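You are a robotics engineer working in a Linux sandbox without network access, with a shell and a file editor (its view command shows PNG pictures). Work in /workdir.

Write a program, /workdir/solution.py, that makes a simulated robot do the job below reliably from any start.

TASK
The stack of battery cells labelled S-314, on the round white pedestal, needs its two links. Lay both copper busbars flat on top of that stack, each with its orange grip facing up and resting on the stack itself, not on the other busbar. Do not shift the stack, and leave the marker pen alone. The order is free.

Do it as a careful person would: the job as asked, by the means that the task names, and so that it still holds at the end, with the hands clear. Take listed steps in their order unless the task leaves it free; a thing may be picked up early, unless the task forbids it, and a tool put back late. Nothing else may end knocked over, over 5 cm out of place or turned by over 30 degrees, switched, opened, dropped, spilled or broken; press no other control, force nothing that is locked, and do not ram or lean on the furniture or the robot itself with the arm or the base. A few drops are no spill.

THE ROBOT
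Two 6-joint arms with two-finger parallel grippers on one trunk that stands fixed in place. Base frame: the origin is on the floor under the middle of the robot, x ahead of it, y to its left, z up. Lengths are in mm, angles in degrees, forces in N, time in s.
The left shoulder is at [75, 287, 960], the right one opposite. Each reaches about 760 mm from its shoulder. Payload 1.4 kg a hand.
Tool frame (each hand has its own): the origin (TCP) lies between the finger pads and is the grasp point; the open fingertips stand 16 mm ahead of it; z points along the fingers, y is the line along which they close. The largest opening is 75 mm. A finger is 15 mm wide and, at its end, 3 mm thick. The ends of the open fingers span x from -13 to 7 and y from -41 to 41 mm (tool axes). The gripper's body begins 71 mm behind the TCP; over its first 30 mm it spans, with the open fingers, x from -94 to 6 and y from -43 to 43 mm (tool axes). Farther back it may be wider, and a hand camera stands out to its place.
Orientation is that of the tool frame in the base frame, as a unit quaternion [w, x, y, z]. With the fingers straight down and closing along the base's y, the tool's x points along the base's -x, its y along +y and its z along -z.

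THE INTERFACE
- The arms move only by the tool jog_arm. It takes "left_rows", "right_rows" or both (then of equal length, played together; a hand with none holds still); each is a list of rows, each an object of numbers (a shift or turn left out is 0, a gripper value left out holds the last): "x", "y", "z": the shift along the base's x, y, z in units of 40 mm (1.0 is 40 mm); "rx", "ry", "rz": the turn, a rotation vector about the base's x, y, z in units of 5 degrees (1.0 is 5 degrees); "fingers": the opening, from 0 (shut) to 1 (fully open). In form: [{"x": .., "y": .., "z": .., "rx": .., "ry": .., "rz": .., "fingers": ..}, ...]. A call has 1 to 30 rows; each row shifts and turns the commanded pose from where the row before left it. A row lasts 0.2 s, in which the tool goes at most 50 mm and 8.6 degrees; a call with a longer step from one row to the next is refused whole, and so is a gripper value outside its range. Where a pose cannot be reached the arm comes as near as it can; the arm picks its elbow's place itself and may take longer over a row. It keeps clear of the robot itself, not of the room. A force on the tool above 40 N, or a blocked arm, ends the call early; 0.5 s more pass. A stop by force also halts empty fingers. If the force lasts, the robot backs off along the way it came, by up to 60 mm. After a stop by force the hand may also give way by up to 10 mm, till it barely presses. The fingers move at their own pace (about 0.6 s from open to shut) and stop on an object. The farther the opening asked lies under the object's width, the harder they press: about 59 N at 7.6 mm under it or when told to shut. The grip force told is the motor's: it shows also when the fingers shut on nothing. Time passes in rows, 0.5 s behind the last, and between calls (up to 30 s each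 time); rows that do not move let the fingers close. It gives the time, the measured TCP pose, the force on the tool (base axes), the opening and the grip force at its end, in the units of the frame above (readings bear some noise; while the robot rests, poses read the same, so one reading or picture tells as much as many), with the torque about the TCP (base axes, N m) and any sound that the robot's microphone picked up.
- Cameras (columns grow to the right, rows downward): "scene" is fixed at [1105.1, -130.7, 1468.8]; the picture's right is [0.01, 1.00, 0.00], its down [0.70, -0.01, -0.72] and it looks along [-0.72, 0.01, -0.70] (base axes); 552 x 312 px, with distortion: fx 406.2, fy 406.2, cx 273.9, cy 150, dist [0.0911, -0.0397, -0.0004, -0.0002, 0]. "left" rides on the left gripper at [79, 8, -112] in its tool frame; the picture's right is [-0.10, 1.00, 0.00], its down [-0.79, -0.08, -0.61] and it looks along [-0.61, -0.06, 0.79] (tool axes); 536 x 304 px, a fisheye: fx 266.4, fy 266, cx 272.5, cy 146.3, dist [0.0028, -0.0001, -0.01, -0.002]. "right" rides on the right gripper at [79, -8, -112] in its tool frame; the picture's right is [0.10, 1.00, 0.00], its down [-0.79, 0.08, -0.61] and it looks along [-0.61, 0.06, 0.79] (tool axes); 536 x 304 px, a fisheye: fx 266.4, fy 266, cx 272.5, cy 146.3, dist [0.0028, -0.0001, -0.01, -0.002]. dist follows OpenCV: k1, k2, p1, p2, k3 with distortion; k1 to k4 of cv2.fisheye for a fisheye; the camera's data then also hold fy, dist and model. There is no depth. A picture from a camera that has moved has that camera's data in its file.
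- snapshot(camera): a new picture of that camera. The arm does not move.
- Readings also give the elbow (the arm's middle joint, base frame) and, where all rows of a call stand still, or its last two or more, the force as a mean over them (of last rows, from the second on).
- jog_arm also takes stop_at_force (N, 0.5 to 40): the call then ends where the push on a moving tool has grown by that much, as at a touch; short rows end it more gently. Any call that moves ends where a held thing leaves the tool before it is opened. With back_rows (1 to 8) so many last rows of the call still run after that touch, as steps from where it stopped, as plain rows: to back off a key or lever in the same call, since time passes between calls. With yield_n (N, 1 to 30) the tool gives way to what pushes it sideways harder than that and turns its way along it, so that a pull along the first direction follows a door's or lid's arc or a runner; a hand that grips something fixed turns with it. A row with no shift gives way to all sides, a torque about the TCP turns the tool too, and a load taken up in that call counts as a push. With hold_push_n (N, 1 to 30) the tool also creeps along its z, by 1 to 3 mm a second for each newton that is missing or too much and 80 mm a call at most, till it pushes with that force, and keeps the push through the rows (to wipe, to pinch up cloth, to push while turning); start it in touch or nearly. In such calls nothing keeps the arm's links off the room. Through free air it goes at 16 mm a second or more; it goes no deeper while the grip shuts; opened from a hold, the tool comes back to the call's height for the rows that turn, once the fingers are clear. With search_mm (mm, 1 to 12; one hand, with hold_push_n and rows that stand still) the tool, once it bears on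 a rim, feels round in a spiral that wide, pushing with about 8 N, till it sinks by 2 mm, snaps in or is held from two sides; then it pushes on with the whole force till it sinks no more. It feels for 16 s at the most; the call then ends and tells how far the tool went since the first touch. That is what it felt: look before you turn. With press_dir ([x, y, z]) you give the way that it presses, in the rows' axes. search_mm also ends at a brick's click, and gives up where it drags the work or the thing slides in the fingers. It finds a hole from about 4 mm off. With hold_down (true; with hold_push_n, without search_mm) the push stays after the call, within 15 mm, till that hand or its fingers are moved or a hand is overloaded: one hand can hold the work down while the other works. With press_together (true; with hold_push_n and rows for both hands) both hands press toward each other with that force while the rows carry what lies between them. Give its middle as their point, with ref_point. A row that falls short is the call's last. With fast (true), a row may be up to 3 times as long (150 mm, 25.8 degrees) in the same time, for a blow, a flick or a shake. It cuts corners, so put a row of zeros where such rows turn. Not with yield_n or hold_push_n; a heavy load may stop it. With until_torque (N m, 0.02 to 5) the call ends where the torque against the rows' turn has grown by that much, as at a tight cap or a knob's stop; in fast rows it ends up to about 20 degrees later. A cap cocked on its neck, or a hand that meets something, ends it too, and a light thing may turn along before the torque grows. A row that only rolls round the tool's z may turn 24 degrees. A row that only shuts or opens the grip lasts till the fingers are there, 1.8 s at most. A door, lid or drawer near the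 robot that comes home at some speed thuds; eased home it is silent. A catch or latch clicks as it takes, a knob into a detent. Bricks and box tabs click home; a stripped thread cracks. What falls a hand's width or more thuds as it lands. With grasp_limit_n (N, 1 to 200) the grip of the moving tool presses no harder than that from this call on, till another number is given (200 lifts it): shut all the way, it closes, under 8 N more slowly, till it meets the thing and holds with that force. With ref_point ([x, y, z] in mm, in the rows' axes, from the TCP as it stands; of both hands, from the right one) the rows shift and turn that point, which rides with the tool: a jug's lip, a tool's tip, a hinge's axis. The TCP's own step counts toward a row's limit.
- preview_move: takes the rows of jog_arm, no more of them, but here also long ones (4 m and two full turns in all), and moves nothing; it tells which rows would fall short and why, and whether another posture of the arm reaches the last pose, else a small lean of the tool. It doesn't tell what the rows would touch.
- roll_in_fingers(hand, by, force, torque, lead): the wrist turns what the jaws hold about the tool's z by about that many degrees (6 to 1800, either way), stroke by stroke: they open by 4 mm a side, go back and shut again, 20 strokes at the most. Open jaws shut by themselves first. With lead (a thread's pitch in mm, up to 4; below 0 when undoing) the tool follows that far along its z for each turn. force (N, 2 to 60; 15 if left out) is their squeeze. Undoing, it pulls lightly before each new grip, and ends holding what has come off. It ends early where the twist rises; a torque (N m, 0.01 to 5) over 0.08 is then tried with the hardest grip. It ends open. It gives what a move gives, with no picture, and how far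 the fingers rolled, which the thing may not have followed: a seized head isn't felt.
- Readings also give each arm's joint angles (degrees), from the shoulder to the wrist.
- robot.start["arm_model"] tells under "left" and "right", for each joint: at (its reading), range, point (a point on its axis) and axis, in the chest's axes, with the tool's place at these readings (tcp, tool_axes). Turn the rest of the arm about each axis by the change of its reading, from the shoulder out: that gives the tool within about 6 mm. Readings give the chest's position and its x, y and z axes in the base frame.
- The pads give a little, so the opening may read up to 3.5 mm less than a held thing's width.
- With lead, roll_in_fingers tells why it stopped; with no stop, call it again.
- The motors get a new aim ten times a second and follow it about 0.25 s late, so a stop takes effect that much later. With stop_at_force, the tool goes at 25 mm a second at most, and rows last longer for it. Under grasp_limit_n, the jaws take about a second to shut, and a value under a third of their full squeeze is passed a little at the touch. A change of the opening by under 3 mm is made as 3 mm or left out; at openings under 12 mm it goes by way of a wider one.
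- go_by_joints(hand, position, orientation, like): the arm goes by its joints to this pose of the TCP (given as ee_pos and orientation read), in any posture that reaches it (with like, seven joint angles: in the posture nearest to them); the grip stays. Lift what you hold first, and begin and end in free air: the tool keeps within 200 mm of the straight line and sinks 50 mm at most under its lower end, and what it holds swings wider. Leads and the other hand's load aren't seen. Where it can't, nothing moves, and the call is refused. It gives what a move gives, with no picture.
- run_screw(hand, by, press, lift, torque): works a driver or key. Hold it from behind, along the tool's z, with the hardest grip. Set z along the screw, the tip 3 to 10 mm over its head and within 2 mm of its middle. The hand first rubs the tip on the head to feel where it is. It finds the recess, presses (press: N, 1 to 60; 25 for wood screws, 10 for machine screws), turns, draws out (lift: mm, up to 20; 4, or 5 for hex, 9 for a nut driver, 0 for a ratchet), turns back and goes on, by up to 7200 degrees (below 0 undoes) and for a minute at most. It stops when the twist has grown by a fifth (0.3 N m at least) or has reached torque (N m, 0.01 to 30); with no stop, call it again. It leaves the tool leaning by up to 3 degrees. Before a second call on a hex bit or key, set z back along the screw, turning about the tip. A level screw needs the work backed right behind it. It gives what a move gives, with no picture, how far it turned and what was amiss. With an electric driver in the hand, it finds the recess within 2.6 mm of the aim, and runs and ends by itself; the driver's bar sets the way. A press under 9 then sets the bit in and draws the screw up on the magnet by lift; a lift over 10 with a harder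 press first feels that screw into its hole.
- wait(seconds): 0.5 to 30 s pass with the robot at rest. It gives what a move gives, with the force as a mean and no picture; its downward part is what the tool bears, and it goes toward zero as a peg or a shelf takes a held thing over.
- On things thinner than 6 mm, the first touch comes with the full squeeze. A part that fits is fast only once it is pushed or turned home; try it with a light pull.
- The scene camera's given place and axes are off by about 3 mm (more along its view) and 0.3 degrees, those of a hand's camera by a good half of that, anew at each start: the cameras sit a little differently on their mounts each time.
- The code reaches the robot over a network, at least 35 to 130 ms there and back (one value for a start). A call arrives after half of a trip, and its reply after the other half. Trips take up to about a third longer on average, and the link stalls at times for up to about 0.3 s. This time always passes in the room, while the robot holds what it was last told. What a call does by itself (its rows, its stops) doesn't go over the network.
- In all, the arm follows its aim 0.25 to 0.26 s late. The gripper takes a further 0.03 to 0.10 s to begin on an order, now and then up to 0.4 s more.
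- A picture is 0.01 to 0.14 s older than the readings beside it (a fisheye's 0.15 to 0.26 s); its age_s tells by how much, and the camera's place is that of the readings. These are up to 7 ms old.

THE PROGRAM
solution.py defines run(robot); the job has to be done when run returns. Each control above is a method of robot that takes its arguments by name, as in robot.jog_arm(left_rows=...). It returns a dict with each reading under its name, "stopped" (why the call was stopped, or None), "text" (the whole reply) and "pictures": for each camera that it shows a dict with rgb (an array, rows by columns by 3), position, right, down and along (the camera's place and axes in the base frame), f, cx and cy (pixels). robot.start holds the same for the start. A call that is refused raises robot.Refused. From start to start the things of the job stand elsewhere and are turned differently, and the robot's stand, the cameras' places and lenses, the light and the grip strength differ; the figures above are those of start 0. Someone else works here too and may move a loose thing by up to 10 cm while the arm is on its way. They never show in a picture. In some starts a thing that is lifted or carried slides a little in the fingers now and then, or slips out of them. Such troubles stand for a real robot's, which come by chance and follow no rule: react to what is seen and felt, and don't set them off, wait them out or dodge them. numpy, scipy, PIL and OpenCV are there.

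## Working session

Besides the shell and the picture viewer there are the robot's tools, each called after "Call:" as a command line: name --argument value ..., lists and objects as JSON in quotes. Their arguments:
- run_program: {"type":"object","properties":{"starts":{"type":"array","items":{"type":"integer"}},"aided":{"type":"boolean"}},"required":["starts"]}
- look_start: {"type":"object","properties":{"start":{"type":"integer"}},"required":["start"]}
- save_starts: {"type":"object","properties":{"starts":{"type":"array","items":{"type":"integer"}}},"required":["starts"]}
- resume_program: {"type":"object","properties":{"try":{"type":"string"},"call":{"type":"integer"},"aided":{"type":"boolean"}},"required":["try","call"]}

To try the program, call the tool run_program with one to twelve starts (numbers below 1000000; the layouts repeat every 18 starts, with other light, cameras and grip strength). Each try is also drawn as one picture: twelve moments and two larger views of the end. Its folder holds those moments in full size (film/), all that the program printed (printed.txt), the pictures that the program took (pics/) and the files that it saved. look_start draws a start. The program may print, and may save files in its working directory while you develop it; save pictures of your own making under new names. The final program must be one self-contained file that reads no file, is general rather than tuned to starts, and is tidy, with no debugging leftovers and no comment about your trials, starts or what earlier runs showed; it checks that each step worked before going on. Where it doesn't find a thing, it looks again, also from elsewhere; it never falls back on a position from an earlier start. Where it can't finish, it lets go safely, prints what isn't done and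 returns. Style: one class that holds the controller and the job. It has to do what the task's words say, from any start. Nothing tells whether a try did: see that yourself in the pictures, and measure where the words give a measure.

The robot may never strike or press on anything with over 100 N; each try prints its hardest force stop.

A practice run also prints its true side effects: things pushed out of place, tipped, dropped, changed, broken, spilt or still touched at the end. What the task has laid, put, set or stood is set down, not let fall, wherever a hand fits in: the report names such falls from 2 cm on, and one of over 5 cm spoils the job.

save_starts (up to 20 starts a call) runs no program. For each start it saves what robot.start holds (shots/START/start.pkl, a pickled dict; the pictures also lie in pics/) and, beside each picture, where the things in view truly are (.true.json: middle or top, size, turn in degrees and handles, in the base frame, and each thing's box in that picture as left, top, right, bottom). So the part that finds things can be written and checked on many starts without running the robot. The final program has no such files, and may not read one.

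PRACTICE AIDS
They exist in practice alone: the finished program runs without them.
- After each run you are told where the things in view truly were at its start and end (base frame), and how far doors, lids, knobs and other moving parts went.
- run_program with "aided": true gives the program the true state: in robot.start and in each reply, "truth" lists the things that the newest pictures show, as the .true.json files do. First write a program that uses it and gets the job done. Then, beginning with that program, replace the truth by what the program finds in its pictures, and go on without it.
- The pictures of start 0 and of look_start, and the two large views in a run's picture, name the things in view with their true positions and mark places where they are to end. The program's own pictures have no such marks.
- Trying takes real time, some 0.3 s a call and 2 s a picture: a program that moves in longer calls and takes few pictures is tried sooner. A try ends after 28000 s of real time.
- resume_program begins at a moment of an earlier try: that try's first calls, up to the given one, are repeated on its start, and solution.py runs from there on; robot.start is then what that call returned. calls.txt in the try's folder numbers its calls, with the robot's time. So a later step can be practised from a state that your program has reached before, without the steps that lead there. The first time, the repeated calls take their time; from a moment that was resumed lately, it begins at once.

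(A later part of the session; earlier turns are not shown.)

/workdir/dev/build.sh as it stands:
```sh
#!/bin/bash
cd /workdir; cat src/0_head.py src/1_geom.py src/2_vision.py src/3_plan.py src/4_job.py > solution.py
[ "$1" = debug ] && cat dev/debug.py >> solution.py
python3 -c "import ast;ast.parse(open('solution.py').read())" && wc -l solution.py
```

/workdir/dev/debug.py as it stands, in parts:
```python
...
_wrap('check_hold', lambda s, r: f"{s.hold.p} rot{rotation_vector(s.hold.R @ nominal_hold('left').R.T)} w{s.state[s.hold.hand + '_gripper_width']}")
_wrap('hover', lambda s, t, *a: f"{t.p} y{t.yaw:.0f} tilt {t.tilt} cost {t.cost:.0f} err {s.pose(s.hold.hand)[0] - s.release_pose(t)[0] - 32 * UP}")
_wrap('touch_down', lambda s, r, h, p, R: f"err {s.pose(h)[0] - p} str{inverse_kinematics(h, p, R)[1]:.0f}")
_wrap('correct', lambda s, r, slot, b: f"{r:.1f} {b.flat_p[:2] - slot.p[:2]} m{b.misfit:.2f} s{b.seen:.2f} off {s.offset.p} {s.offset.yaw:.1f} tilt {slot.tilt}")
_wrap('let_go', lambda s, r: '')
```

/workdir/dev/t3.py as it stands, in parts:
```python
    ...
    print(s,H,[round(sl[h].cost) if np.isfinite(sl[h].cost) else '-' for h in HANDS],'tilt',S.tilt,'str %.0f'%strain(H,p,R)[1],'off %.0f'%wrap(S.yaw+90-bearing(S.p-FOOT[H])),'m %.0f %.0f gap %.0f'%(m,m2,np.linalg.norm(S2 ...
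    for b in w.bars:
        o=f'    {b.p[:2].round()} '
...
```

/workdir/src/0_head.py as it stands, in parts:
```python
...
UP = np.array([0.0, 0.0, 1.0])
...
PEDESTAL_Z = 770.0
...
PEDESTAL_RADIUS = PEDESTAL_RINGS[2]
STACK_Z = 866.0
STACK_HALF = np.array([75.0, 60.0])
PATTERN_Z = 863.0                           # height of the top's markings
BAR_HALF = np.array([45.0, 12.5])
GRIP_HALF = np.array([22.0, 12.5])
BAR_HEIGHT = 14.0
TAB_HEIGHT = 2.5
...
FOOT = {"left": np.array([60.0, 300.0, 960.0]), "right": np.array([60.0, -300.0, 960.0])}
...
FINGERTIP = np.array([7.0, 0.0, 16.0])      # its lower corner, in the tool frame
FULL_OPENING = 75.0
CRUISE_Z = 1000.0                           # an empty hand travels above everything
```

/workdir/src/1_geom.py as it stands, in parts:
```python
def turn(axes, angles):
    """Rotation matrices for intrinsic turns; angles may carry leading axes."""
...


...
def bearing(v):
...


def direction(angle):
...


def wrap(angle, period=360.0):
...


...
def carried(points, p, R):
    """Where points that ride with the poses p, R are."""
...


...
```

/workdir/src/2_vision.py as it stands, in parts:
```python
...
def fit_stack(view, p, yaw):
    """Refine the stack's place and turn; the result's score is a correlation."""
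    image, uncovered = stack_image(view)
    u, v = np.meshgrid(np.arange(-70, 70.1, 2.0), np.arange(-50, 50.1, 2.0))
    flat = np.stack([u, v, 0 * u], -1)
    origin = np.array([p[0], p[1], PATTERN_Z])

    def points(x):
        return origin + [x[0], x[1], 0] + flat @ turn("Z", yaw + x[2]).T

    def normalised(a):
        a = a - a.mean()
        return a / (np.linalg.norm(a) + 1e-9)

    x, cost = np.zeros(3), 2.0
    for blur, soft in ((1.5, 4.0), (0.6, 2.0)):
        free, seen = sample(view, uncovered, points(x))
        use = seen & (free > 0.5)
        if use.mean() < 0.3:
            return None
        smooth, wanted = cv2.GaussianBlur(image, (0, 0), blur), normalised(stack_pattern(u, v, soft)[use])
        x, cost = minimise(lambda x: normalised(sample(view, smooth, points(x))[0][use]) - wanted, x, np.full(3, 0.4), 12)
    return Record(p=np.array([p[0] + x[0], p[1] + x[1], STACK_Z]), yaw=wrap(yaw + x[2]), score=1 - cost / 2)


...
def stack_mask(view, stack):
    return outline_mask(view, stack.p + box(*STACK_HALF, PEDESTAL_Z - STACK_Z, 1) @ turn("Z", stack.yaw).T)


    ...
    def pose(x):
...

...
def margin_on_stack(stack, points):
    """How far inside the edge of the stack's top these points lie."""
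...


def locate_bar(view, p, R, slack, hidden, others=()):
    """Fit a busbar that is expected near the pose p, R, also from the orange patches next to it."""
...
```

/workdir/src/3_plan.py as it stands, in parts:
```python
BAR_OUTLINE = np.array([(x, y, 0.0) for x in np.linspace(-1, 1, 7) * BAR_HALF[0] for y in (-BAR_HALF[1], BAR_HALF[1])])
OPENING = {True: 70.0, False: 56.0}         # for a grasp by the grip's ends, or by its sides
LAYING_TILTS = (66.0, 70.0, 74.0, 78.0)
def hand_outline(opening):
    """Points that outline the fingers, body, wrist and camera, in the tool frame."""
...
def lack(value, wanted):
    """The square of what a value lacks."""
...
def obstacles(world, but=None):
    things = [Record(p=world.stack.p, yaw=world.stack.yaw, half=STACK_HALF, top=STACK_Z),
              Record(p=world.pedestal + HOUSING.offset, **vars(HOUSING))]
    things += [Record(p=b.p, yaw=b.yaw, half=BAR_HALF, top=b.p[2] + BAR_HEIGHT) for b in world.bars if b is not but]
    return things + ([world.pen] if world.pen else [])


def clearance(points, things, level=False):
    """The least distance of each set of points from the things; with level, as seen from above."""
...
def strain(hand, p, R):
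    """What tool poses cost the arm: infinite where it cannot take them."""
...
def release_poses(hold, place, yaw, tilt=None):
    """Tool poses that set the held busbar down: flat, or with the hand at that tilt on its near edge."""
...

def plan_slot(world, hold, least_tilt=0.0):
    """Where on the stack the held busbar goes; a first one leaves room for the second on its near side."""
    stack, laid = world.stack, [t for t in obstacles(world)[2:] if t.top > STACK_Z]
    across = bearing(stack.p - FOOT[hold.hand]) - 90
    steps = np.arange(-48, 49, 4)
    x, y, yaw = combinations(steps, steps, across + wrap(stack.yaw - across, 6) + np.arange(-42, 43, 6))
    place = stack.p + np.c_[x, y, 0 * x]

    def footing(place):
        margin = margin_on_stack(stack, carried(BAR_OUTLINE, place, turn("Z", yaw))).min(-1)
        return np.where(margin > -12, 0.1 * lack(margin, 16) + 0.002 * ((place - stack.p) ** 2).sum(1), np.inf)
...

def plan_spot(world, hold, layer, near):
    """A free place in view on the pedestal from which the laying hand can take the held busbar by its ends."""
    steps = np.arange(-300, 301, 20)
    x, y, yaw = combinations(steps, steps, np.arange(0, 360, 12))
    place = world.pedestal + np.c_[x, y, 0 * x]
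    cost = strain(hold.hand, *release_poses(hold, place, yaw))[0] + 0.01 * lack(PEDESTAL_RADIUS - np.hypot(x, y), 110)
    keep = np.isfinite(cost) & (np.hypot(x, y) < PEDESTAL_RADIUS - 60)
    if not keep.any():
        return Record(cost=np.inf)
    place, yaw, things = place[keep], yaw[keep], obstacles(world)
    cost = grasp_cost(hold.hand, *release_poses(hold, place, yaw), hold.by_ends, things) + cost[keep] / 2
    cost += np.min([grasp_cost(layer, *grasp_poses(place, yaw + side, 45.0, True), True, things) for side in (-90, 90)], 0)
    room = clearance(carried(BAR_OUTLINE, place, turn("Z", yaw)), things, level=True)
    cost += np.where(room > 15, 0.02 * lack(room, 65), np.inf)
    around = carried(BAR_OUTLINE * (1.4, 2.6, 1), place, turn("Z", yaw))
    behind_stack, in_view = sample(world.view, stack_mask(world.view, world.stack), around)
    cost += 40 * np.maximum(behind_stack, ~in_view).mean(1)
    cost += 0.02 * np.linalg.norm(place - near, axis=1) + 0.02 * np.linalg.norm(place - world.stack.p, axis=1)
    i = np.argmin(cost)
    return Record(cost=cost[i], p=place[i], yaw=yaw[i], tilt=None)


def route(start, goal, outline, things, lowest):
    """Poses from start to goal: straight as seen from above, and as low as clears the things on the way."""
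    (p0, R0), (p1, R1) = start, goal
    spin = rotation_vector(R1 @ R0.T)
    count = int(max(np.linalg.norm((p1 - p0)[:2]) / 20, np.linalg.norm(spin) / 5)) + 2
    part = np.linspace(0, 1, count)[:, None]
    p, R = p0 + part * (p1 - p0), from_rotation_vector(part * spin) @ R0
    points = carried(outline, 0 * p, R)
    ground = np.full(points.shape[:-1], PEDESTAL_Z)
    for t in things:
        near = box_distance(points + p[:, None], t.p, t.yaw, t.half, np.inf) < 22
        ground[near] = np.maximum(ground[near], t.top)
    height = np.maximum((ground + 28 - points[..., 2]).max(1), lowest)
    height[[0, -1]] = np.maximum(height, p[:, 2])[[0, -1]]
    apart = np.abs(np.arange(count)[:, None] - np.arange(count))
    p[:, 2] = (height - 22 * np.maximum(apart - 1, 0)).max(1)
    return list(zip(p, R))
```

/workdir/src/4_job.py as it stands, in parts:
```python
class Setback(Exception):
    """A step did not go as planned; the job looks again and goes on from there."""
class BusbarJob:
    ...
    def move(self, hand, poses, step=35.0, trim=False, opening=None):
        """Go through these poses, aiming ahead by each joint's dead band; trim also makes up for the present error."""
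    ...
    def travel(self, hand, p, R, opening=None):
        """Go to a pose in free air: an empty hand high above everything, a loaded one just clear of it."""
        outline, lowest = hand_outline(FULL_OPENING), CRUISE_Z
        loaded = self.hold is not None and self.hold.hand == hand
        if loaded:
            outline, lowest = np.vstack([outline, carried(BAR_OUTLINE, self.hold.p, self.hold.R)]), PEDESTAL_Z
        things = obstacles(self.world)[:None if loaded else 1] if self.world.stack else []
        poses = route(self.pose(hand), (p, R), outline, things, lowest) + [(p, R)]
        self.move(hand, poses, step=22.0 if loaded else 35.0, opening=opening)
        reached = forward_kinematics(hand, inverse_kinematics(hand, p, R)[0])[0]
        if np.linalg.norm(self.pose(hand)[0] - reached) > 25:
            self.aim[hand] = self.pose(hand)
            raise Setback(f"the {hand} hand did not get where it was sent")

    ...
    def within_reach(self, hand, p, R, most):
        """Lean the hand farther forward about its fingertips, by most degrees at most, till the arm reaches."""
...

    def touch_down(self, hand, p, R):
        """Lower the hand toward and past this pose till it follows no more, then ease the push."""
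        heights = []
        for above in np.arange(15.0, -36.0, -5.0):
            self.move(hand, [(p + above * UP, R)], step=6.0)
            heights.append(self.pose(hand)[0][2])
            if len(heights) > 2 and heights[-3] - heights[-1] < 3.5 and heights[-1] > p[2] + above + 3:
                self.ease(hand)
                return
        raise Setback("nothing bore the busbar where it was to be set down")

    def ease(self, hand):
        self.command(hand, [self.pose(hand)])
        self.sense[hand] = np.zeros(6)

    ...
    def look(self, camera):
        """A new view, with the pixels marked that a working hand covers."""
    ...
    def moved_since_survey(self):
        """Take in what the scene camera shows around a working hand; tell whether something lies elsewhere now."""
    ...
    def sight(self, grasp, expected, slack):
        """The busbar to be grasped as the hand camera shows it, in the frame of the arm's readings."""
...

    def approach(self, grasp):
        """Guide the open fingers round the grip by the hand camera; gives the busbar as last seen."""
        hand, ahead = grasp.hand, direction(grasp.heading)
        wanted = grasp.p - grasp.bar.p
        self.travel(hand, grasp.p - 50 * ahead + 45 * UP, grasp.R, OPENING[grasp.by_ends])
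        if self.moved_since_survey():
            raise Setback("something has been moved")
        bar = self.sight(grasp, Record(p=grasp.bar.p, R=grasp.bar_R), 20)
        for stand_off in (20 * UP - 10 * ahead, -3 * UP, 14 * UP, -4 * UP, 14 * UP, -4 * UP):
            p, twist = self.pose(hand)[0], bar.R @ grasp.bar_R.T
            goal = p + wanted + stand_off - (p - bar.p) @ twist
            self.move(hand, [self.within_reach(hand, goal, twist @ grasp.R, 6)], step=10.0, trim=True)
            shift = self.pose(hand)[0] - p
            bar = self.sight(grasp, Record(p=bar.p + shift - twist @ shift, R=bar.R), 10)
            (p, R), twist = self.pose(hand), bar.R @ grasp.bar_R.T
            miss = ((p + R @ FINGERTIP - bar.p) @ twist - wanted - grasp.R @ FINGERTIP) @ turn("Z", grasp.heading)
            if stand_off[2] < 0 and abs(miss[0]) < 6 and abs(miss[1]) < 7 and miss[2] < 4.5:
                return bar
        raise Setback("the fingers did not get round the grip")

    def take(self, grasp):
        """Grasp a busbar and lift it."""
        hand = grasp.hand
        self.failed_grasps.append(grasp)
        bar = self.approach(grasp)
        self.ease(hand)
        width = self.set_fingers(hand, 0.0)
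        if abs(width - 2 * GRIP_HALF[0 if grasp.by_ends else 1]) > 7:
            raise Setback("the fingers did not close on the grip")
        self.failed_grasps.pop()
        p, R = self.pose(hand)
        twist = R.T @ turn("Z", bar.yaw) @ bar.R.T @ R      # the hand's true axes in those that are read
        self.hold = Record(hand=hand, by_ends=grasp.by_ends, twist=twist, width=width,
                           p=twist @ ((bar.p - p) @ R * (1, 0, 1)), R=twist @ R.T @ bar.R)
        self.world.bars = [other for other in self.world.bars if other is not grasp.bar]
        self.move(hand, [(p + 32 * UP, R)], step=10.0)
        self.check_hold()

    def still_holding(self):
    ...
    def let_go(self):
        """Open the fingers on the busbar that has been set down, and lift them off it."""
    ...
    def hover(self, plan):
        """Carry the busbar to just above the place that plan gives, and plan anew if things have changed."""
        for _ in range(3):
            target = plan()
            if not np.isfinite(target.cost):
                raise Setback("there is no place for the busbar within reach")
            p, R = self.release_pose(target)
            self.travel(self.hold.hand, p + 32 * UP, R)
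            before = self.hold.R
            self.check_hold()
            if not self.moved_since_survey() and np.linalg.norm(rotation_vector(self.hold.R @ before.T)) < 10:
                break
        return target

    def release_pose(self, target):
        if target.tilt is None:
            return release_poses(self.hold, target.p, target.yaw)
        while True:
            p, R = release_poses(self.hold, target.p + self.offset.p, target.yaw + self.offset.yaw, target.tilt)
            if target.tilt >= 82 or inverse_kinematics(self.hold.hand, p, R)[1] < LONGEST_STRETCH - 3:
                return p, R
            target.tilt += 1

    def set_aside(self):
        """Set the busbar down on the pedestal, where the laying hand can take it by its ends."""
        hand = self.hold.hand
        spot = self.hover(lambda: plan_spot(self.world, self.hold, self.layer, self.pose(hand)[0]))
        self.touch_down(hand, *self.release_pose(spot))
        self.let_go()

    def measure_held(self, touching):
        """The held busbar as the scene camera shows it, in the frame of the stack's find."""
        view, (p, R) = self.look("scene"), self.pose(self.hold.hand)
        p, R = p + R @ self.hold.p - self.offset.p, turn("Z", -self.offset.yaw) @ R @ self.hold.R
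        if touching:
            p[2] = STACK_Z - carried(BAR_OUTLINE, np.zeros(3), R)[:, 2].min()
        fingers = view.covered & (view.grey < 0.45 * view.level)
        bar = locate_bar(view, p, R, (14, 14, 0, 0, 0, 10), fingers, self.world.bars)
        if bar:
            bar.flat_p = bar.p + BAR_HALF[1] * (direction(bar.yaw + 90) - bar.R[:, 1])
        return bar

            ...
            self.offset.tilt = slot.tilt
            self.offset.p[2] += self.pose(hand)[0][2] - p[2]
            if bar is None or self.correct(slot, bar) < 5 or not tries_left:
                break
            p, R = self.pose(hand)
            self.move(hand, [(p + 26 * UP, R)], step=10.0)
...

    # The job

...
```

View /workdir/runs/012_start0/film.png

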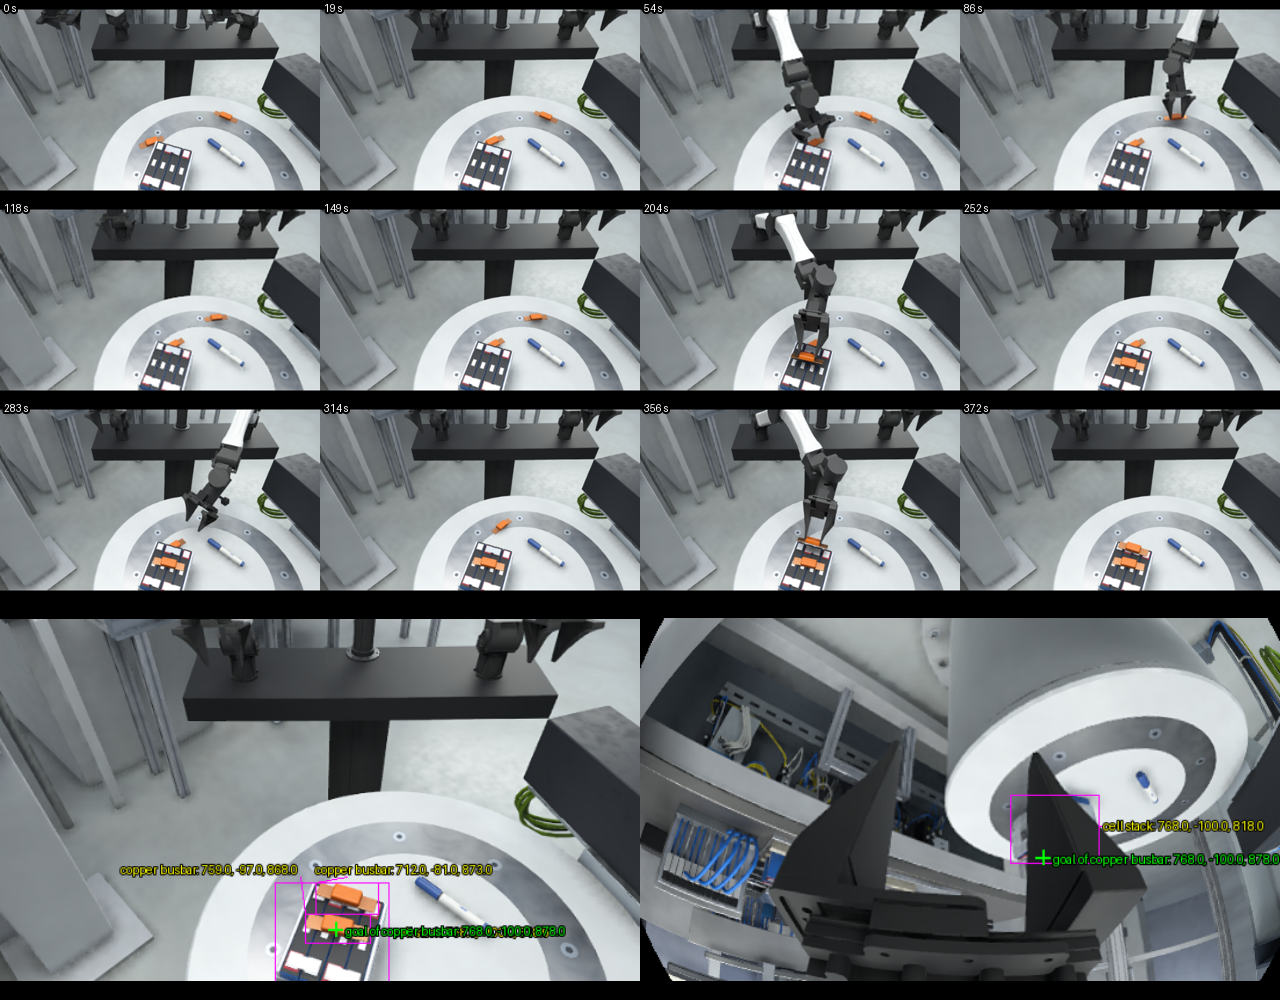

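```bash
cd /workdir && python3 - <<'E'
s=open('src/0_head.py').read()
s=s.replace('''STACK_Z = 866.0
STACK_HALF = np.array([75.0, 60.0])
PATTERN_Z = 863.0                           # height of the top's markings
''','''STACK_HALF = np.array([75.0, 60.0])
CELL_Z, TERMINAL_Z = 861.0, 866.0           # a raised row of terminals runs across each end of the top
STACK_Z = (CELL_Z + TERMINAL_Z) / 2
TERMINAL_ROW = (44.5, 66.5)                 # from the stack's middle
''')
open('src/0_head.py','w').write(s)
s=open('src/2_vision.py').read()
s=s.replace("PATTERN_Z","STACK_Z").replace("PEDESTAL_Z - STACK_Z, 1)","PEDESTAL_Z - STACK_Z, 3)")
open('src/2_vision.py','w').write(s)

s=open('src/3_plan.py').read()
a=s.index('def plan_slot');b=s.index('def plan_spot')
s=s[:a]+'''def seating(stack, place, yaw):
    """How well busbars lie at these places: the leeway of each way to lie flat, and inside the top's edge.

    The ways are between the rows of terminals, along one row, and with just one end up on a row.
    """
    u = np.abs((place - stack.p) @ direction(stack.yaw))
    along, across = np.abs(direction(yaw - stack.yaw)[..., :2] * BAR_HALF).T
    inner, outer = TERMINAL_ROW
    ways = (inner - u - along - across, np.minimum(u - inner, outer - u),
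            np.min([u + along - across - inner, u - along - across + inner, inner - u - 10], 0))
    return np.array(ways), margin_on_stack(stack, carried(BAR_OUTLINE, place, turn("Z", yaw))).min(-1)


def bearing_height(stack, place, yaw):
    """The height at which the near edge of a busbar meets the stack's top."""
    edge = place + BAR_OUTLINE[::2] @ turn("Z", yaw).T
    u = np.abs((edge - stack.p) @ direction(stack.yaw))
    return TERMINAL_Z if np.any((u > TERMINAL_ROW[0]) & (u < TERMINAL_ROW[1])) else CELL_Z


def plan_slot(world, hold, least_tilt=0.0):
    """Where on the stack the held busbar goes; a first one leaves room for the second on its near side."""
    stack, laid = world.stack, [t for t in obstacles(world)[2:] if t.top > TERMINAL_Z]
    across, pitch = bearing(stack.p - FOOT[hold.hand]) - 90, 2.5
    grid = np.meshgrid(across + wrap(stack.yaw - across, 5) + np.arange(-45, 46, 5), np.arange(-65, 50, pitch),
                       np.arange(-36, 37, 4), indexing="ij")
    yaw, ahead, aside = (values.ravel() for values in grid)
    place = stack.p + ahead[:, None] * direction(yaw + 90) + aside[:, None] * direction(yaw)
    ways, margin = seating(stack, place, yaw)
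    gap = clearance(carried(BAR_OUTLINE, place, turn("Z", yaw)), laid, level=True)
    footing = (0.4 * lack(ways, 8) + [[0], [1], [6]]).min(0) + 0.06 * lack(margin, 14) + 0.15 * lack(gap, 16)
    footing += 0.001 * (ahead ** 2 + aside ** 2)
    usable = np.flatnonzero((margin > -10) & (gap > 3) & (footing < footing.min() + 60))
    cost, tilts = np.full(len(yaw), np.inf), np.zeros(len(yaw))
    for tilt in sorted({max(t, least_tilt) for t in LAYING_TILTS}) if len(usable) else ():
        p, R = release_poses(hold, place[usable], yaw[usable], tilt)
        effort, stretch = strain(hold.hand, p, R)
        points = carried(hand_outline(60.0), p, R)
        total = footing[usable] + effort + 0.02 * lack(482, stretch) + 0.03 * lack(66, tilt)
        total += 0.1 * lack(clearance(points[:, -12:], obstacles(world)[:1]), 32) + 0.2 * lack(clearance(points, laid), 8)
        better = total < cost[usable]
        cost[usable[better]], tilts[usable[better]] = total[better], tilt
    if not laid:
        cost = cost.reshape(grid[0].shape)
        line_best, second = cost.min(2), np.full(cost.shape[:2], 200.0)
        for lines in range(13, 36):
            squeeze = 0.15 * lack(lines * pitch - 2 * BAR_HALF[1], 16)
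            second[:, lines:] = np.minimum(second[:, lines:], line_best[:, :-lines] + squeeze)
        cost = (cost + second[..., None]).ravel()
    i = np.argmin(cost)
    return Record(cost=cost[i], p=np.r_[place[i, :2], bearing_height(stack, place[i], yaw[i])], yaw=yaw[i], tilt=tilts[i])


'''+s[b:]
s=s.replace("half=STACK_HALF, top=STACK_Z)","half=STACK_HALF, top=TERMINAL_Z)")
s=s.replace("def route(start, goal, outline, things, lowest):","def route(start, goal, outline, things, headroom, lowest):").replace("(ground + 28 - points","(ground + headroom - points")
open('src/3_plan.py','w').write(s)

s=open('src/4_job.py').read()
s=s.replace('''        outline, lowest = hand_outline(FULL_OPENING), CRUISE_Z
        loaded = self.hold is not None and self.hold.hand == hand
        if loaded:
            outline, lowest = np.vstack([outline, carried(BAR_OUTLINE, self.hold.p, self.hold.R)]), PEDESTAL_Z
        things = obstacles(self.world)[:None if loaded else 1] if self.world.stack else []
        poses = route(self.pose(hand), (p, R), outline, things, lowest) + [(p, R)]
''','''        outline, things, headroom, lowest = hand_outline(FULL_OPENING), [], HEADROOM, CRUISE_Z
        loaded = self.hold is not None and self.hold.hand == hand
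        if loaded:
            outline = np.vstack([outline, carried(BAR_OUTLINE, self.hold.p, self.hold.R)])
            things, headroom, lowest = obstacles(self.world), HEADROOM + self.hold.sag, PEDESTAL_Z
        poses = route(self.pose(hand), (p, R), outline, things, headroom, lowest) + [(p, R)]
''')
a=s.index('    def touch_down');b=s.index('    def ease')
s=s[:a]+'''    def touch_down(self, hand, p, R, start, step, steps):
        """Lower the hand from start above this pose till it no longer follows for so many steps; then ease the push."""
        heights = []
        for above in np.arange(start, -start - 20, -step):
            self.move(hand, [(p + above * UP, R)], step=8.0)
            heights.append(self.pose(hand)[0][2])
            if len(heights) > steps and heights[-1 - steps] - heights[-1] < 0.35 * step * steps and above < start / 2:
                self.ease(hand)
                return
        raise Setback("the hand met nothing where it was to touch down")

'''+s[b:]
a=s.index('    def approach');b=s.index('    def take')
s=s[:a]+'''    def approach(self, grasp):
        """Guide the open fingers round the grip by the hand camera; gives the busbar as last seen."""
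        hand, ahead = grasp.hand, direction(grasp.heading)
        wanted = grasp.p - grasp.bar.p
        self.travel(hand, grasp.p - 50 * ahead + 45 * UP, grasp.R, OPENING[grasp.by_ends])
        if self.moved_since_survey():
            raise Setback("something has been moved")
        bar = self.sight(grasp, Record(p=grasp.bar.p, R=grasp.bar_R), 20)
        for touching in (False, True) * 3:
            p, twist = self.pose(hand)[0], bar.R @ grasp.bar_R.T
            stand_off = -2 * ahead if touching else 22 * UP - 8 * ahead
            goal = self.within_reach(hand, p + wanted + stand_off - (p - bar.p) @ twist, twist @ grasp.R, 6)
            if touching:
                self.touch_down(hand, *goal, start=3.0, step=3.5, steps=1)
            else:
                self.move(hand, [goal], step=10.0)
            shift = self.pose(hand)[0] - p
            bar = self.sight(grasp, Record(p=bar.p + shift - twist @ shift, R=bar.R), 10)
            (p, R), twist = self.pose(hand), bar.R @ grasp.bar_R.T
            miss = ((p + R @ FINGERTIP - bar.p) @ twist - wanted - grasp.R @ FINGERTIP) @ turn("Z", grasp.heading)
            if touching and np.all(np.abs(miss) < (6.5, 8, 7)):
                return bar
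        raise Setback("the fingers did not get round the grip")

'''+s[b:]
s=s.replace('''        bar = self.approach(grasp)
        self.ease(hand)
''','''        bar = self.approach(grasp)
''')
s=s.replace('''twist=twist, width=width,
''','''twist=twist, sag=bar.p[2] - grasp.bar.p[2],
''')
s=s.replace("self.move(hand, [(p + 32 * UP, R)], step=10.0)","self.move(hand, [(p + HEADROOM * UP, R)], step=10.0)")
s=s.replace("self.travel(self.hold.hand, p + 32 * UP, R)","self.travel(self.hold.hand, p + HEADROOM * UP, R)")
s=s.replace('''            return release_poses(self.hold, target.p, target.yaw)
        while True:
            p, R = release_poses(self.hold, target.p + self.offset.p, target.yaw + self.offset.yaw, target.tilt)
''','''            return release_poses(self.hold, target.p + self.hold.sag * UP, target.yaw)
        place = target.p + self.offset.p + self.hold.sag * UP
        while True:
            p, R = release_poses(self.hold, place, target.yaw + self.offset.yaw, target.tilt)
''')
s=s.replace("self.touch_down(hand, *self.release_pose(spot))","self.touch_down(hand, *self.release_pose(spot), start=12.0, step=4.0, steps=2)")
a=s.index('    def measure_held');b=s.index('    # The job')
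s=s[:a]+'''    def measure_held(self, slot):
        """Where the scene camera shows that the busbar, touching the stack, will come to lie."""
        view, (p, R) = self.look("scene"), self.pose(self.hold.hand)
        bar = Record(p=p + R @ self.hold.p - self.offset.p, R=turn("Z", -self.offset.yaw) @ R @ self.hold.R)
        fingers, height = view.covered & (view.grey < 0.45 * view.level), slot.p[2]
        for _ in range(2):
            origin = np.r_[bar.p[:2], height + BAR_HALF[1] * abs(bar.R[2, 1])]
            bar = locate_bar(view, origin, bar.R, (14, 14, 0, 0, 0, 10), fingers, self.world.bars)
            if bar is None:
                return None
            place = bar.p + BAR_HALF[1] * (direction(bar.yaw + 90) - bar.R[:, 1])
            height = bearing_height(self.world.stack, place, bar.yaw)
        return Record(p=place, yaw=bar.yaw, misfit=bar.misfit)

    def correct(self, slot, bar):
        """Take the held busbar's miss of its slot into the offset; gives how much it matters."""
        miss, turned = (bar.p - slot.p) * (1, 1, 0), wrap(bar.yaw - slot.yaw)
        self.offset.p, self.offset.yaw = self.offset.p - miss, self.offset.yaw - turned
        return np.hypot(miss @ direction(slot.yaw + 90), 0.7 * miss @ direction(slot.yaw)) + 0.5 * abs(turned)

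    def lay(self):
        """Set the busbar on the stack, and let go once the scene camera shows it in its slot."""
        hand = self.hold.hand
        slot = self.hover(lambda: plan_slot(self.world, self.hold, self.offset.tilt))
        for tries in range(5):
            p, R = self.release_pose(slot)
            self.move(hand, [(p + 25 * UP, R)], step=10.0)
            self.touch_down(hand, p, R, start=12.0, step=4.0, steps=2)
            bar = self.measure_held(slot)
            if not self.still_holding():
                raise Setback("the busbar has left the fingers")
            self.offset.tilt = slot.tilt
            self.offset.p[2] += self.pose(hand)[0][2] - p[2]
            if bar is None or self.correct(slot, bar) < 3.5 + tries or tries == 4:
                break
            p, R = self.pose(hand)
            self.move(hand, [(p + 25 * UP, R)], step=10.0)
        self.let_go()

'''+s[b:]
s=s.replace("if t.top > STACK_Z]","if t.top > TERMINAL_Z]")
open('src/4_job.py','w').write(s)
open('src/0_head.py','a').write("HEADROOM = 35.0                             # a loaded one this far above what it passes\n")
s=open('dev/debug.py').read()
s=s.replace("b.flat_p[:2]","b.p[:2]").replace(" s{b.seen:.2f} off"," off").replace("- 32 * UP","- HEADROOM * UP")
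open('dev/debug.py','w').write(s)
s=open('dev/t3.py').read()
s=s.replace("    for b in w.bars:","""    for X in (S,S2): print('      u %.0f v %.0f a %.0f'%(*((X.p-st.p)@turn('Z',st.yaw))[:2],wrap(X.yaw-st.yaw,180)),seating(st,X.p,X.yaw)[0],X.tilt,end='')
    print()
    if os.environ.get('S'): continue
    for b in w.bars:""")
open('dev/t3.py','w').write(s)
E
S=1 python3 dev/t3.py $(seq 0 17)
```

```text
0 right [215, 17] tilt 74.0 str 488 off -25 m 12 6 gap 18 0.2s
      u 10 v 2 a -80 [ 14.5 -34.7 -39.1] 74.0      u 52 v 5 a -85 [-24.2   7.8 -17.8] 74.0
1 right [14, 7] tilt 66.0 str 441 off 33 m 12 12 gap 15 0.2s
      u 20 v -2 a 85 [  8.2 -24.6 -33.1] 66.0      u -20 v 2 a 85 [  8.2 -24.6 -33.1] 66.0
2 right [16, 13] tilt 66.0 str 482 off -1 m 15 15 gap 20 0.2s
      u 13 v -17 a 15 [-15.1 -31.6   8.6] 66.0      u -14 v 20 a 15 [-15.8 -30.9   9.3] 66.0
3 right ['-', 5] tilt 70.0 str 481 off -6 m 15 10 gap 20 0.2s
      u 8 v -0 a -90 [ 24.5 -37.  -49.5] 70.0      u 53 v -0 a -90 [-20.5   8.  -18. ] 70.0
4 right ['-', 32] tilt 78.0 str 501 off 18 m 10 3 gap 15 0.2s
      u -12 v 3 a 75 [  8.7 -32.4 -32.9] 78.0      u -52 v 9 a 80 [-27.3   7.2 -17.2] 78.0
5 right [225, 26] tilt 78.0 str 502 off 16 m 11 6 gap 16 0.2s
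      u 12 v -2 a 80 [ 12.1 -32.2 -36.7] 78.0      u 53 v -1 a 85 [-24.5   8.1 -18.1] 78.0
6 right [16, 1] tilt 66.0 str 480 off 3 m 15 15 gap 17 0.2s
      u 20 v 0 a -90 [ 12.  -24.5 -37. ] 66.0      u -22 v -0 a -90 [  9.5 -22.  -34.5] 66.0
7 right [15, 14] tilt 66.0 str 464 off -12 m 13 14 gap 20 0.2s
      u 15 v -18 a 20 [-17.3 -29.3   8.7] 66.0      u -14 v 16 a 20 [-16.4 -30.1   7.9] 66.0
8 right [90, 10] tilt 74.0 str 486 off 21 m 15 10 gap 16 0.2s
      u 12 v 0 a -90 [ 19.5 -32.  -44.5] 74.0      u 53 v -4 a -90 [-20.5   8.  -18. ] 74.0
9 right [41, 16] tilt 70.0 str 483 off -21 m 14 13 gap 20 0.2s
      u 14 v -16 a 20 [-16.4 -30.1   7.9] 70.0      u -15 v 18 a 20 [-17.3 -29.3   8.7] 70.0
10 right [234, 5] tilt 66.0 str 431 off 25 m 12 12 gap 15 0.2s
      u 20 v -2 a 85 [  8.2 -24.6 -33.1] 66.0      u -20 v 2 a 85 [  8.2 -24.6 -33.1] 66.0
11 right [40, 13] tilt 66.0 str 452 off 1 m 19 19 gap 20 0.2s
      u -10 v -22 a -5 [-11.3 -34.6   8.5] 66.0      u 10 v 19 a -5 [-11.1 -34.8   8.3] 66.0
12 right ['-', 40] tilt 78.0 str 507 off -7 m 14 4 gap 13 0.2s
      u 14 v 8 a 20 [-16.2 -30.3   7.7] 78.0      u 23 v -29 a 20 [-25.3 -21.3  11.3] 78.0
13 right [100, 12] tilt 78.0 str 493 off -1 m 15 10 gap 15 0.2s
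      u -13 v 0 a -90 [ 19.5 -32.  -44.5] 78.0      u -53 v 0 a -90 [-20.5   8.  -18. ] 78.0
14 right [51, 8] tilt 66.0 str 483 off 35 m 12 12 gap 15 0.2s
      u 20 v -2 a 85 [  8.2 -24.6 -33.1] 66.0      u -20 v 2 a 85 [  8.2 -24.6 -33.1] 66.0
15 right [14, 13] tilt 66.0 str 432 off 3 m 13 14 gap 20 0.2s
      u -15 v -18 a -20 [-17.3 -29.3   8.7] 66.0      u 14 v 16 a -20 [-16.4 -30.1   7.9] 66.0
16 right [13, 9] tilt 74.0 str 485 off 19 m 15 10 gap 16 0.2s
      u 12 v 0 a -90 [ 19.5 -32.  -44.5] 74.0      u 53 v -4 a -90 [-20.5   8.  -18. ] 74.0
17 right [9, 3] tilt 66.0 str 398 off -14 m 12 12 gap 15 0.2s
      u -20 v -2 a -85 [  8.2 -24.6 -33.1] 66.0      u 20 v 2 a -85 [  8.2 -24.6 -33.1] 66.0
```

```bash
cd /workdir && dev/build.sh debug && cat > dev/sum.py <<'E'
import sys,glob,re
for d in sorted(glob.glob(f'/workdir/runs/{sys.argv[1]}_*'),key=lambda d:int(d.split('start')[1])):
    L=open(d+'/printed.txt').read().splitlines()
    print('==',d.split('/')[-1],'lines',len(L))
    for l in L:
        if len(sys.argv)>2 and re.search(sys.argv[2],l) or l.startswith(('Setback','Both','Not','Trace','  File')) or 'Error' in l: print('  ',l[:210])
E
python3 - <<'E'
s=open('/workdir/dev/debug.py').read()
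s+='''
_run = run
def run(robot):
    try:
        _run(robot)
    finally:
        print('\\n'.join(['.' * 100] * 0))
'''
E
```

```text
1095 solution.py
```

Call:
run_program --starts '[0,4,5]' --aided true

```text
start 0: the program ran to its end; ended at 146 s after 105 calls; force stops 0; side effects: none; picture: runs/013_start0/film.png
truly, at the start (base frame, mm): copper busbar middle [622.0, -148.0, 777.0], turned 113.0 degrees; cell stack middle [767.0, -100.0, 818.0], turned 161.0 degrees; copper busbar middle [506.0, 136.0, 777.0], turned 58.0 degrees
truly, at the end (base frame, mm): copper busbar middle [753.0, -100.0, 868.0], turned 82.0 degrees; cell stack middle [767.0, -100.0, 818.0], turned 161.0 degrees; copper busbar middle [711.0, -91.0, 873.0], turned 82.0 degrees
e_grasp left ends=True cost 14 head 328 tilt 45 layer right [753 -100 868 y82 t0] [506 136 777 y58 t0]
85 sight d[12.  -5.5  3.3] E[ 0.9  2.  -0.4] miss[-65.4  -3.4  39.9] m0.04 str271 [753 -100 868 y82 t0] [506 136 777 y58 t0]
88 sight d[11.4 -5.9  1.8] E[ 0.5  2.5 -1.1] miss[-9.7 -1.4 23. ] m0.05 str328 [753 -100 868 y82 t0] [506 136 777 y58 t0]
91 touch_down err [-0.7 -1.1  1.3] str333 [753 -100 868 y82 t0] [507 135 777 y59 t0]
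91 sight d[12.2 -6.9  2. ] E[ 0.6  0.9 -0.4] miss[-2.2 -0.7  1.5] m0.05 str332 [753 -100 868 y82 t0] [507 135 777 y59 t0]
94 check_hold [ 9.1 -0.7 19.8] rot[ 1.3  0.7 -0.3] w42.8 [753 -100 868 y82 t0] [502 135 808 y59 t1]
98 check_hold [ 9.2 -1.6 19.8] rot[1.4 2.1 0.1] w42.8 [753 -100 868 y82 t0] [545 -40 803 y86 t3]
98 hover [556. -48. 770.] y264 tilt None cost 14 err [-4.6 -0.  -6.9] [753 -100 868 y82 t0] [545 -40 803 y86 t3]
102 touch_down err [-1.1 -1.   4.3] str455 [753 -100 868 y82 t0] [549 -41 778 y86 t5]
105 let_go  [753 -100 868 y82 t0] [549 -41 777 y87 t0]
111 survey stack [ 762.9 -103.8] y161 [ 749.7 -103.   863.5] y82 m0.07 s1.15 mg10 | [543.7 -44.2 770. ] y87 m0.09 s1.05 [753 -100 868 y82 t0] [549 -41 777 y87 t0]
111 choose_grasp right ends=True cost 3 head 357 tilt 45 layer right [753 -100 868 y82 t0] [549 -41 777 y87 t0]
117 sight d[7.4 7.  2.9] E[-2.9  2.4  3.2] miss[-59.3  -7.   39.1] m0.04 str374 [753 -100 868 y82 t0] [549 -41 777 y87 t0]
120 sight d[6.3 5.2 2.4] E[-3.   2.5  2.8] miss[-6.9 -1.3 24. ] m0.04 str425 [753 -100 868 y82 t0] [549 -41 777 y87 t0]
123 touch_down err [2.1 1.2 5.3] str425 [753 -100 868 y82 t0] [549 -41 777 y87 t0]
123 sight d[6.7 7.1 2.9] E[-2.8  1.   3.2] miss[0.9 0.1 5.1] m0.08 str427 [753 -100 868 y82 t0] [549 -41 777 y87 t0]
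126 check_hold [12.9  1.4 19.9] rot[-2.   0.7  2.2] w42.8 [753 -100 868 y82 t0] [547 -41 810 y87 t1]
130 check_hold [13.7  1.8 19. ] rot[-2.1 -1.4  2. ] w42.8 [753 -100 868 y82 t0] [705 -92 909 y83 t34]
130 hover [711.1 -95.4 866. ] y-99 tilt 78.0 cost 18 err [-2.3 -1.5 -8.7] [753 -100 868 y82 t0] [705 -92 909 y83 t34]
137 touch_down err [-0.3  0.4 -3.4] str445 [753 -100 868 y82 t0] [708 -92 880 y83 t35]
137 correct 1.5 [ 0.3 -0.3] m0.06 off [-0.8  5.8  4.2] 1.0 tilt 78.0 [753 -100 868 y82 t0] [708 -92 880 y83 t35]
140 let_go  [753 -100 868 y82 t0] [711 -91 873 y82 t0]
146 survey stack [ 762.8 -103.5] y160 [ 749.5 -103.   863.5] y82 m0.07 s1.15 mg9 | [705.4 -94.9 863.5] y83 m0.09 s1.10 mg-4 [753 -100 868 y82 t0] [711 -91 873 y82 t0]
Both busbars lie on the stack.

start 4: the program ran to its end; ended at 164 s after 117 calls; force stops 0; side effects: none; picture: runs/013_start4/film.png
truly, at the start (base frame, mm): copper busbar middle [655.0, -211.0, 777.0], turned -141.0 degrees; cell stack middle [808.0, -135.0, 818.0], turned 45.0 degrees; copper busbar middle [579.0, -5.0, 777.0], turned 84.0 degrees
truly, at the end (base frame, mm): copper busbar middle [757.0, -164.0, 873.0], turned 120.0 degrees; cell stack middle [808.0, -135.0, 818.0], turned 45.0 degrees; copper busbar middle [794.0, -146.0, 868.0], turned 119.0 degrees
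106 survey stack [ 807.8 -138.3] y45 [ 793.9 -149.   863.5] y119 m0.06 s1.16 mg11 | [ 653.4 -213.5  770. ] y38 m0.08 s0.91 [655 -211 777 y-141 t0] [794 -146 868 y119 t0]
106 choose_grasp right ends=True cost 27 head 320 tilt 45 layer right [655 -211 777 y-141 t0] [794 -146 868 y119 t0]
112 sight d[ 7.4  2.6 -6.4] E[2.9 3.7 3.6] miss[-58.6  -1.4  44.4] m0.07 str471 [655 -211 777 y-141 t0] [794 -146 868 y119 t0]
114 sight d[ 6.6  1.2 -4.4] E[3.2 4.2 3.9] miss[-6.8 -2.2 22.4] m0.08 str484 [655 -211 777 y-141 t0] [794 -146 868 y119 t0]
119 touch_down err [2.8 0.1 3.4] str487 [655 -211 777 y-141 t0] [794 -146 868 y119 t0]
119 sight d[ 7.   1.3 -3.4] E[3.2 2.  6.9] miss[ 1.9 -0.2  2.8] m0.16 str487 [655 -211 777 y-141 t0] [794 -146 868 y119 t0]
122 check_hold [17.   0.2 13.9] rot[ 6.9  0.4 -0.2] w43.9 [649 -207 809 y-131 t0] [794 -146 868 y119 t0]
Setback: stopped in row 11 (right hand): the held thing left the tool; the commanded pose is now the measured one.
131 survey stack [ 807.8 -138.3] y45 [ 793.9 -149.   863.5] y119 m0.06 s1.16 mg11 | [ 635.6 -277.   770. ] y95 m0.11 s1.14 [638 -274 777 y96 t0] [794 -146 868 y119 t0]
131 choose_grasp right ends=True cost 0 head 365 tilt 45 layer right [638 -274 777 y96 t0] [794 -146 868 y119 t0]
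137 sight d[ 6.6  8.1 -4.6] E[1.4 5.2 1.8] miss[-62.8  -2.5  41.9] m0.04 str367 [638 -274 777 y96 t0] [794 -146 868 y119 t0]
139 sight d[ 5.3  7.3 -3.7] E[1.5 5.7 1.6] miss[-6.1  0.3 23.7] m0.04 str440 [638 -274 777 y96 t0] [794 -146 868 y119 t0]
143 touch_down err [3.9 1.  4.9] str442 [639 -274 777 y97 t0] [794 -146 868 y119 t0]
143 sight d[ 7.7  5.9 -2.4] E[1.2 4.3 2.3] miss[2.2 1.5 4.3] m0.04 str442 [639 -274 777 y97 t0] [794 -146 868 y119 t0]
146 check_hold [12.6  1.  19.3] rot[ 0.8 -3.  -1.6] w42.9 [636 -271 807 y97 t1] [794 -146 868 y119 t0]
150 check_hold [13.3  1.2 18.3] rot[ 0.9 -3.1 -0.9] w42.9 [752 -166 905 y118 t36] [794 -146 868 y119 t0]
150 hover [ 760.1 -165.6  866. ] y-60 tilt 78.0 cost 27 err [-4.5  0.6 -9.4] [752 -166 905 y118 t36] [794 -146 868 y119 t0]
155 touch_down err [-2.   0.7  0. ] str468 [754 -165 879 y119 t37] [794 -146 868 y119 t0]
155 correct 2.0 [0.4 1.6] m0.06 off [4.2 3.8 4.1] -0.3 tilt 78.0 [754 -165 879 y119 t37] [794 -146 868 y119 t0]
158 let_go  [757 -164 873 y120 t0] [794 -146 868 y119 t0]
164 survey stack [ 808.  -138.6] y45 [ 793.6 -149.1  863.5] y119 m0.05 s1.16 mg11 | [ 754.9 -167.3  863.5] y118 m0.07 s1.12 mg-8 [757 -164 873 y120 t0] [794 -146 868 y119 t0]
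Both busbars lie on the stack.

start 5: the program ran to its end; ended at 244 s after 171 calls; force stops 0; side effects: none; picture: runs/013_start5/film.png
truly, at the start (base frame, mm): copper busbar middle [670.0, 50.0, 777.0], turned 23.0 degrees; cell stack middle [786.0, -48.0, 818.0], turned -134.0 degrees; copper busbar middle [508.0, 44.0, 777.0], turned -121.0 degrees
truly, at the end (base frame, mm): copper busbar middle [745.0, -91.0, 873.0], turned 144.0 degrees; cell stack middle [786.0, -48.0, 818.0], turned -134.0 degrees; copper busbar middle [773.0, -56.0, 868.0], turned -53.0 degrees

171 sight d[12.8 -8.3 -7.1] E[-2.5 -1.2 -0.5] miss[-10.6   3.4  22.8] m0.14 str450 [582 -53 777 y-6 t0] [773 -56 868 y-53 t0]
175 touch_down err [1.  1.4 5.7] str440 [582 -53 777 y-6 t0] [773 -56 868 y-53 t0]
175 sight d[10.1 -5.5 -8.1] E[-1.8  3.1  0. ] miss[ 1.1 -0.3  6.4] m0.16 str440 [582 -53 777 y-6 t0] [773 -56 868 y-53 t0]
178 check_hold [13.7  1.1 20. ] rot[-67.2  -0.3 -59.1] w24.1 [581 -54 809 y-6 t0] [773 -56 868 y-53 t0]
182 check_hold [11.8  1.8 20.8] rot[-67.3  -2.3 -60.5] w24.1 [570 -77 812 y59 t3] [773 -56 868 y-53 t0]
182 hover [580. -72. 770.] y60 tilt None cost 16 err [-1.5 -0.3 -3.5] [570 -77 812 y59 t3] [773 -56 868 y-53 t0]
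189 touch_down err [-0.9 -1.8 -1.8] str417 [572 -81 778 y58 t3] [773 -56 868 y-53 t0]
192 let_go  [572 -81 777 y58 t0] [773 -56 868 y-53 t0]
198 survey stack [784.7 -45.5] y-135 [771.9 -53.  863.5] y126 m0.06 s1.18 mg10 | [568.3 -78.  770. ] y57 m0.09 s1.04 [572 -81 777 y58 t0] [773 -56 868 y-53 t0]
198 choose_grasp right ends=True cost 9 head 327 tilt 45 layer right [572 -81 777 y58 t0] [773 -56 868 y-53 t0]
204 sight d[ 4.9 -8.1 -1.3] E[-2.9  3.4  2.9] miss[-61.5   4.1  40.5] m0.07 str460 [572 -81 777 y58 t0] [773 -56 868 y-53 t0]
207 sight d[ 4.4 -8.5 -2.5] E[-3.1  4.4  2.2] miss[-8.2 -3.7 25.9] m0.06 str473 [572 -81 777 y58 t0] [773 -56 868 y-53 t0]
211 touch_down err [1.4 1.8 3.1] str479 [572 -81 777 y58 t0] [773 -56 868 y-53 t0]
211 sight d[ 5.2 -6.1 -1.8] E[-3.   2.8  2.9] miss[1.1 0.8 3.3] m0.11 str480 [572 -81 777 y58 t0] [773 -56 868 y-53 t0]
214 check_hold [13.5  0.4 20.6] rot[-2.5 -1.1  1.1] w42.8 [572 -80 812 y58 t1] [773 -56 868 y-53 t0]
220 check_hold [14.1  1.  19.9] rot[-2.9 -1.3  1.1] w42.8 [740 -95 903 y136 t41] [773 -56 868 y-53 t0]
220 hover [744.4 -86.5 861. ] y-45 tilt 82.0 cost 20 err [-2.2  0.2 -9. ] [740 -95 903 y136 t41] [773 -56 868 y-53 t0]
225 touch_down err [-0.9  1.8  3.9] str485 [742 -96 881 y136 t41] [773 -56 868 y-53 t0]
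225 correct 4.4 [-1.6 -4.3] m0.06 off [15.   2.7  2.4] 2.9 tilt 82.0 [742 -96 881 y136 t41] [773 -56 868 y-53 t0]
234 touch_down err [-0.2 -0.  -1.8] str488 [745 -94 879 y136 t42] [773 -56 868 y-53 t0]
234 correct 1.8 [ 1.7 -1.3] m0.06 off [13.4  4.   0.6] 2.3 tilt 82.0 [745 -94 879 y136 t42] [773 -56 868 y-53 t0]
237 let_go  [745 -91 873 y144 t0] [773 -56 868 y-53 t0]
244 survey stack [784.7 -45.6] y-135 [771.7 -53.1 863.5] y126 m0.05 s1.18 mg10 | [741.5 -90.7 863.5] y143 m0.07 s1.16 mg-6 [745 -91 873 y144 t0] [773 -56 868 y-53 t0]
Both busbars lie on the stack.
```

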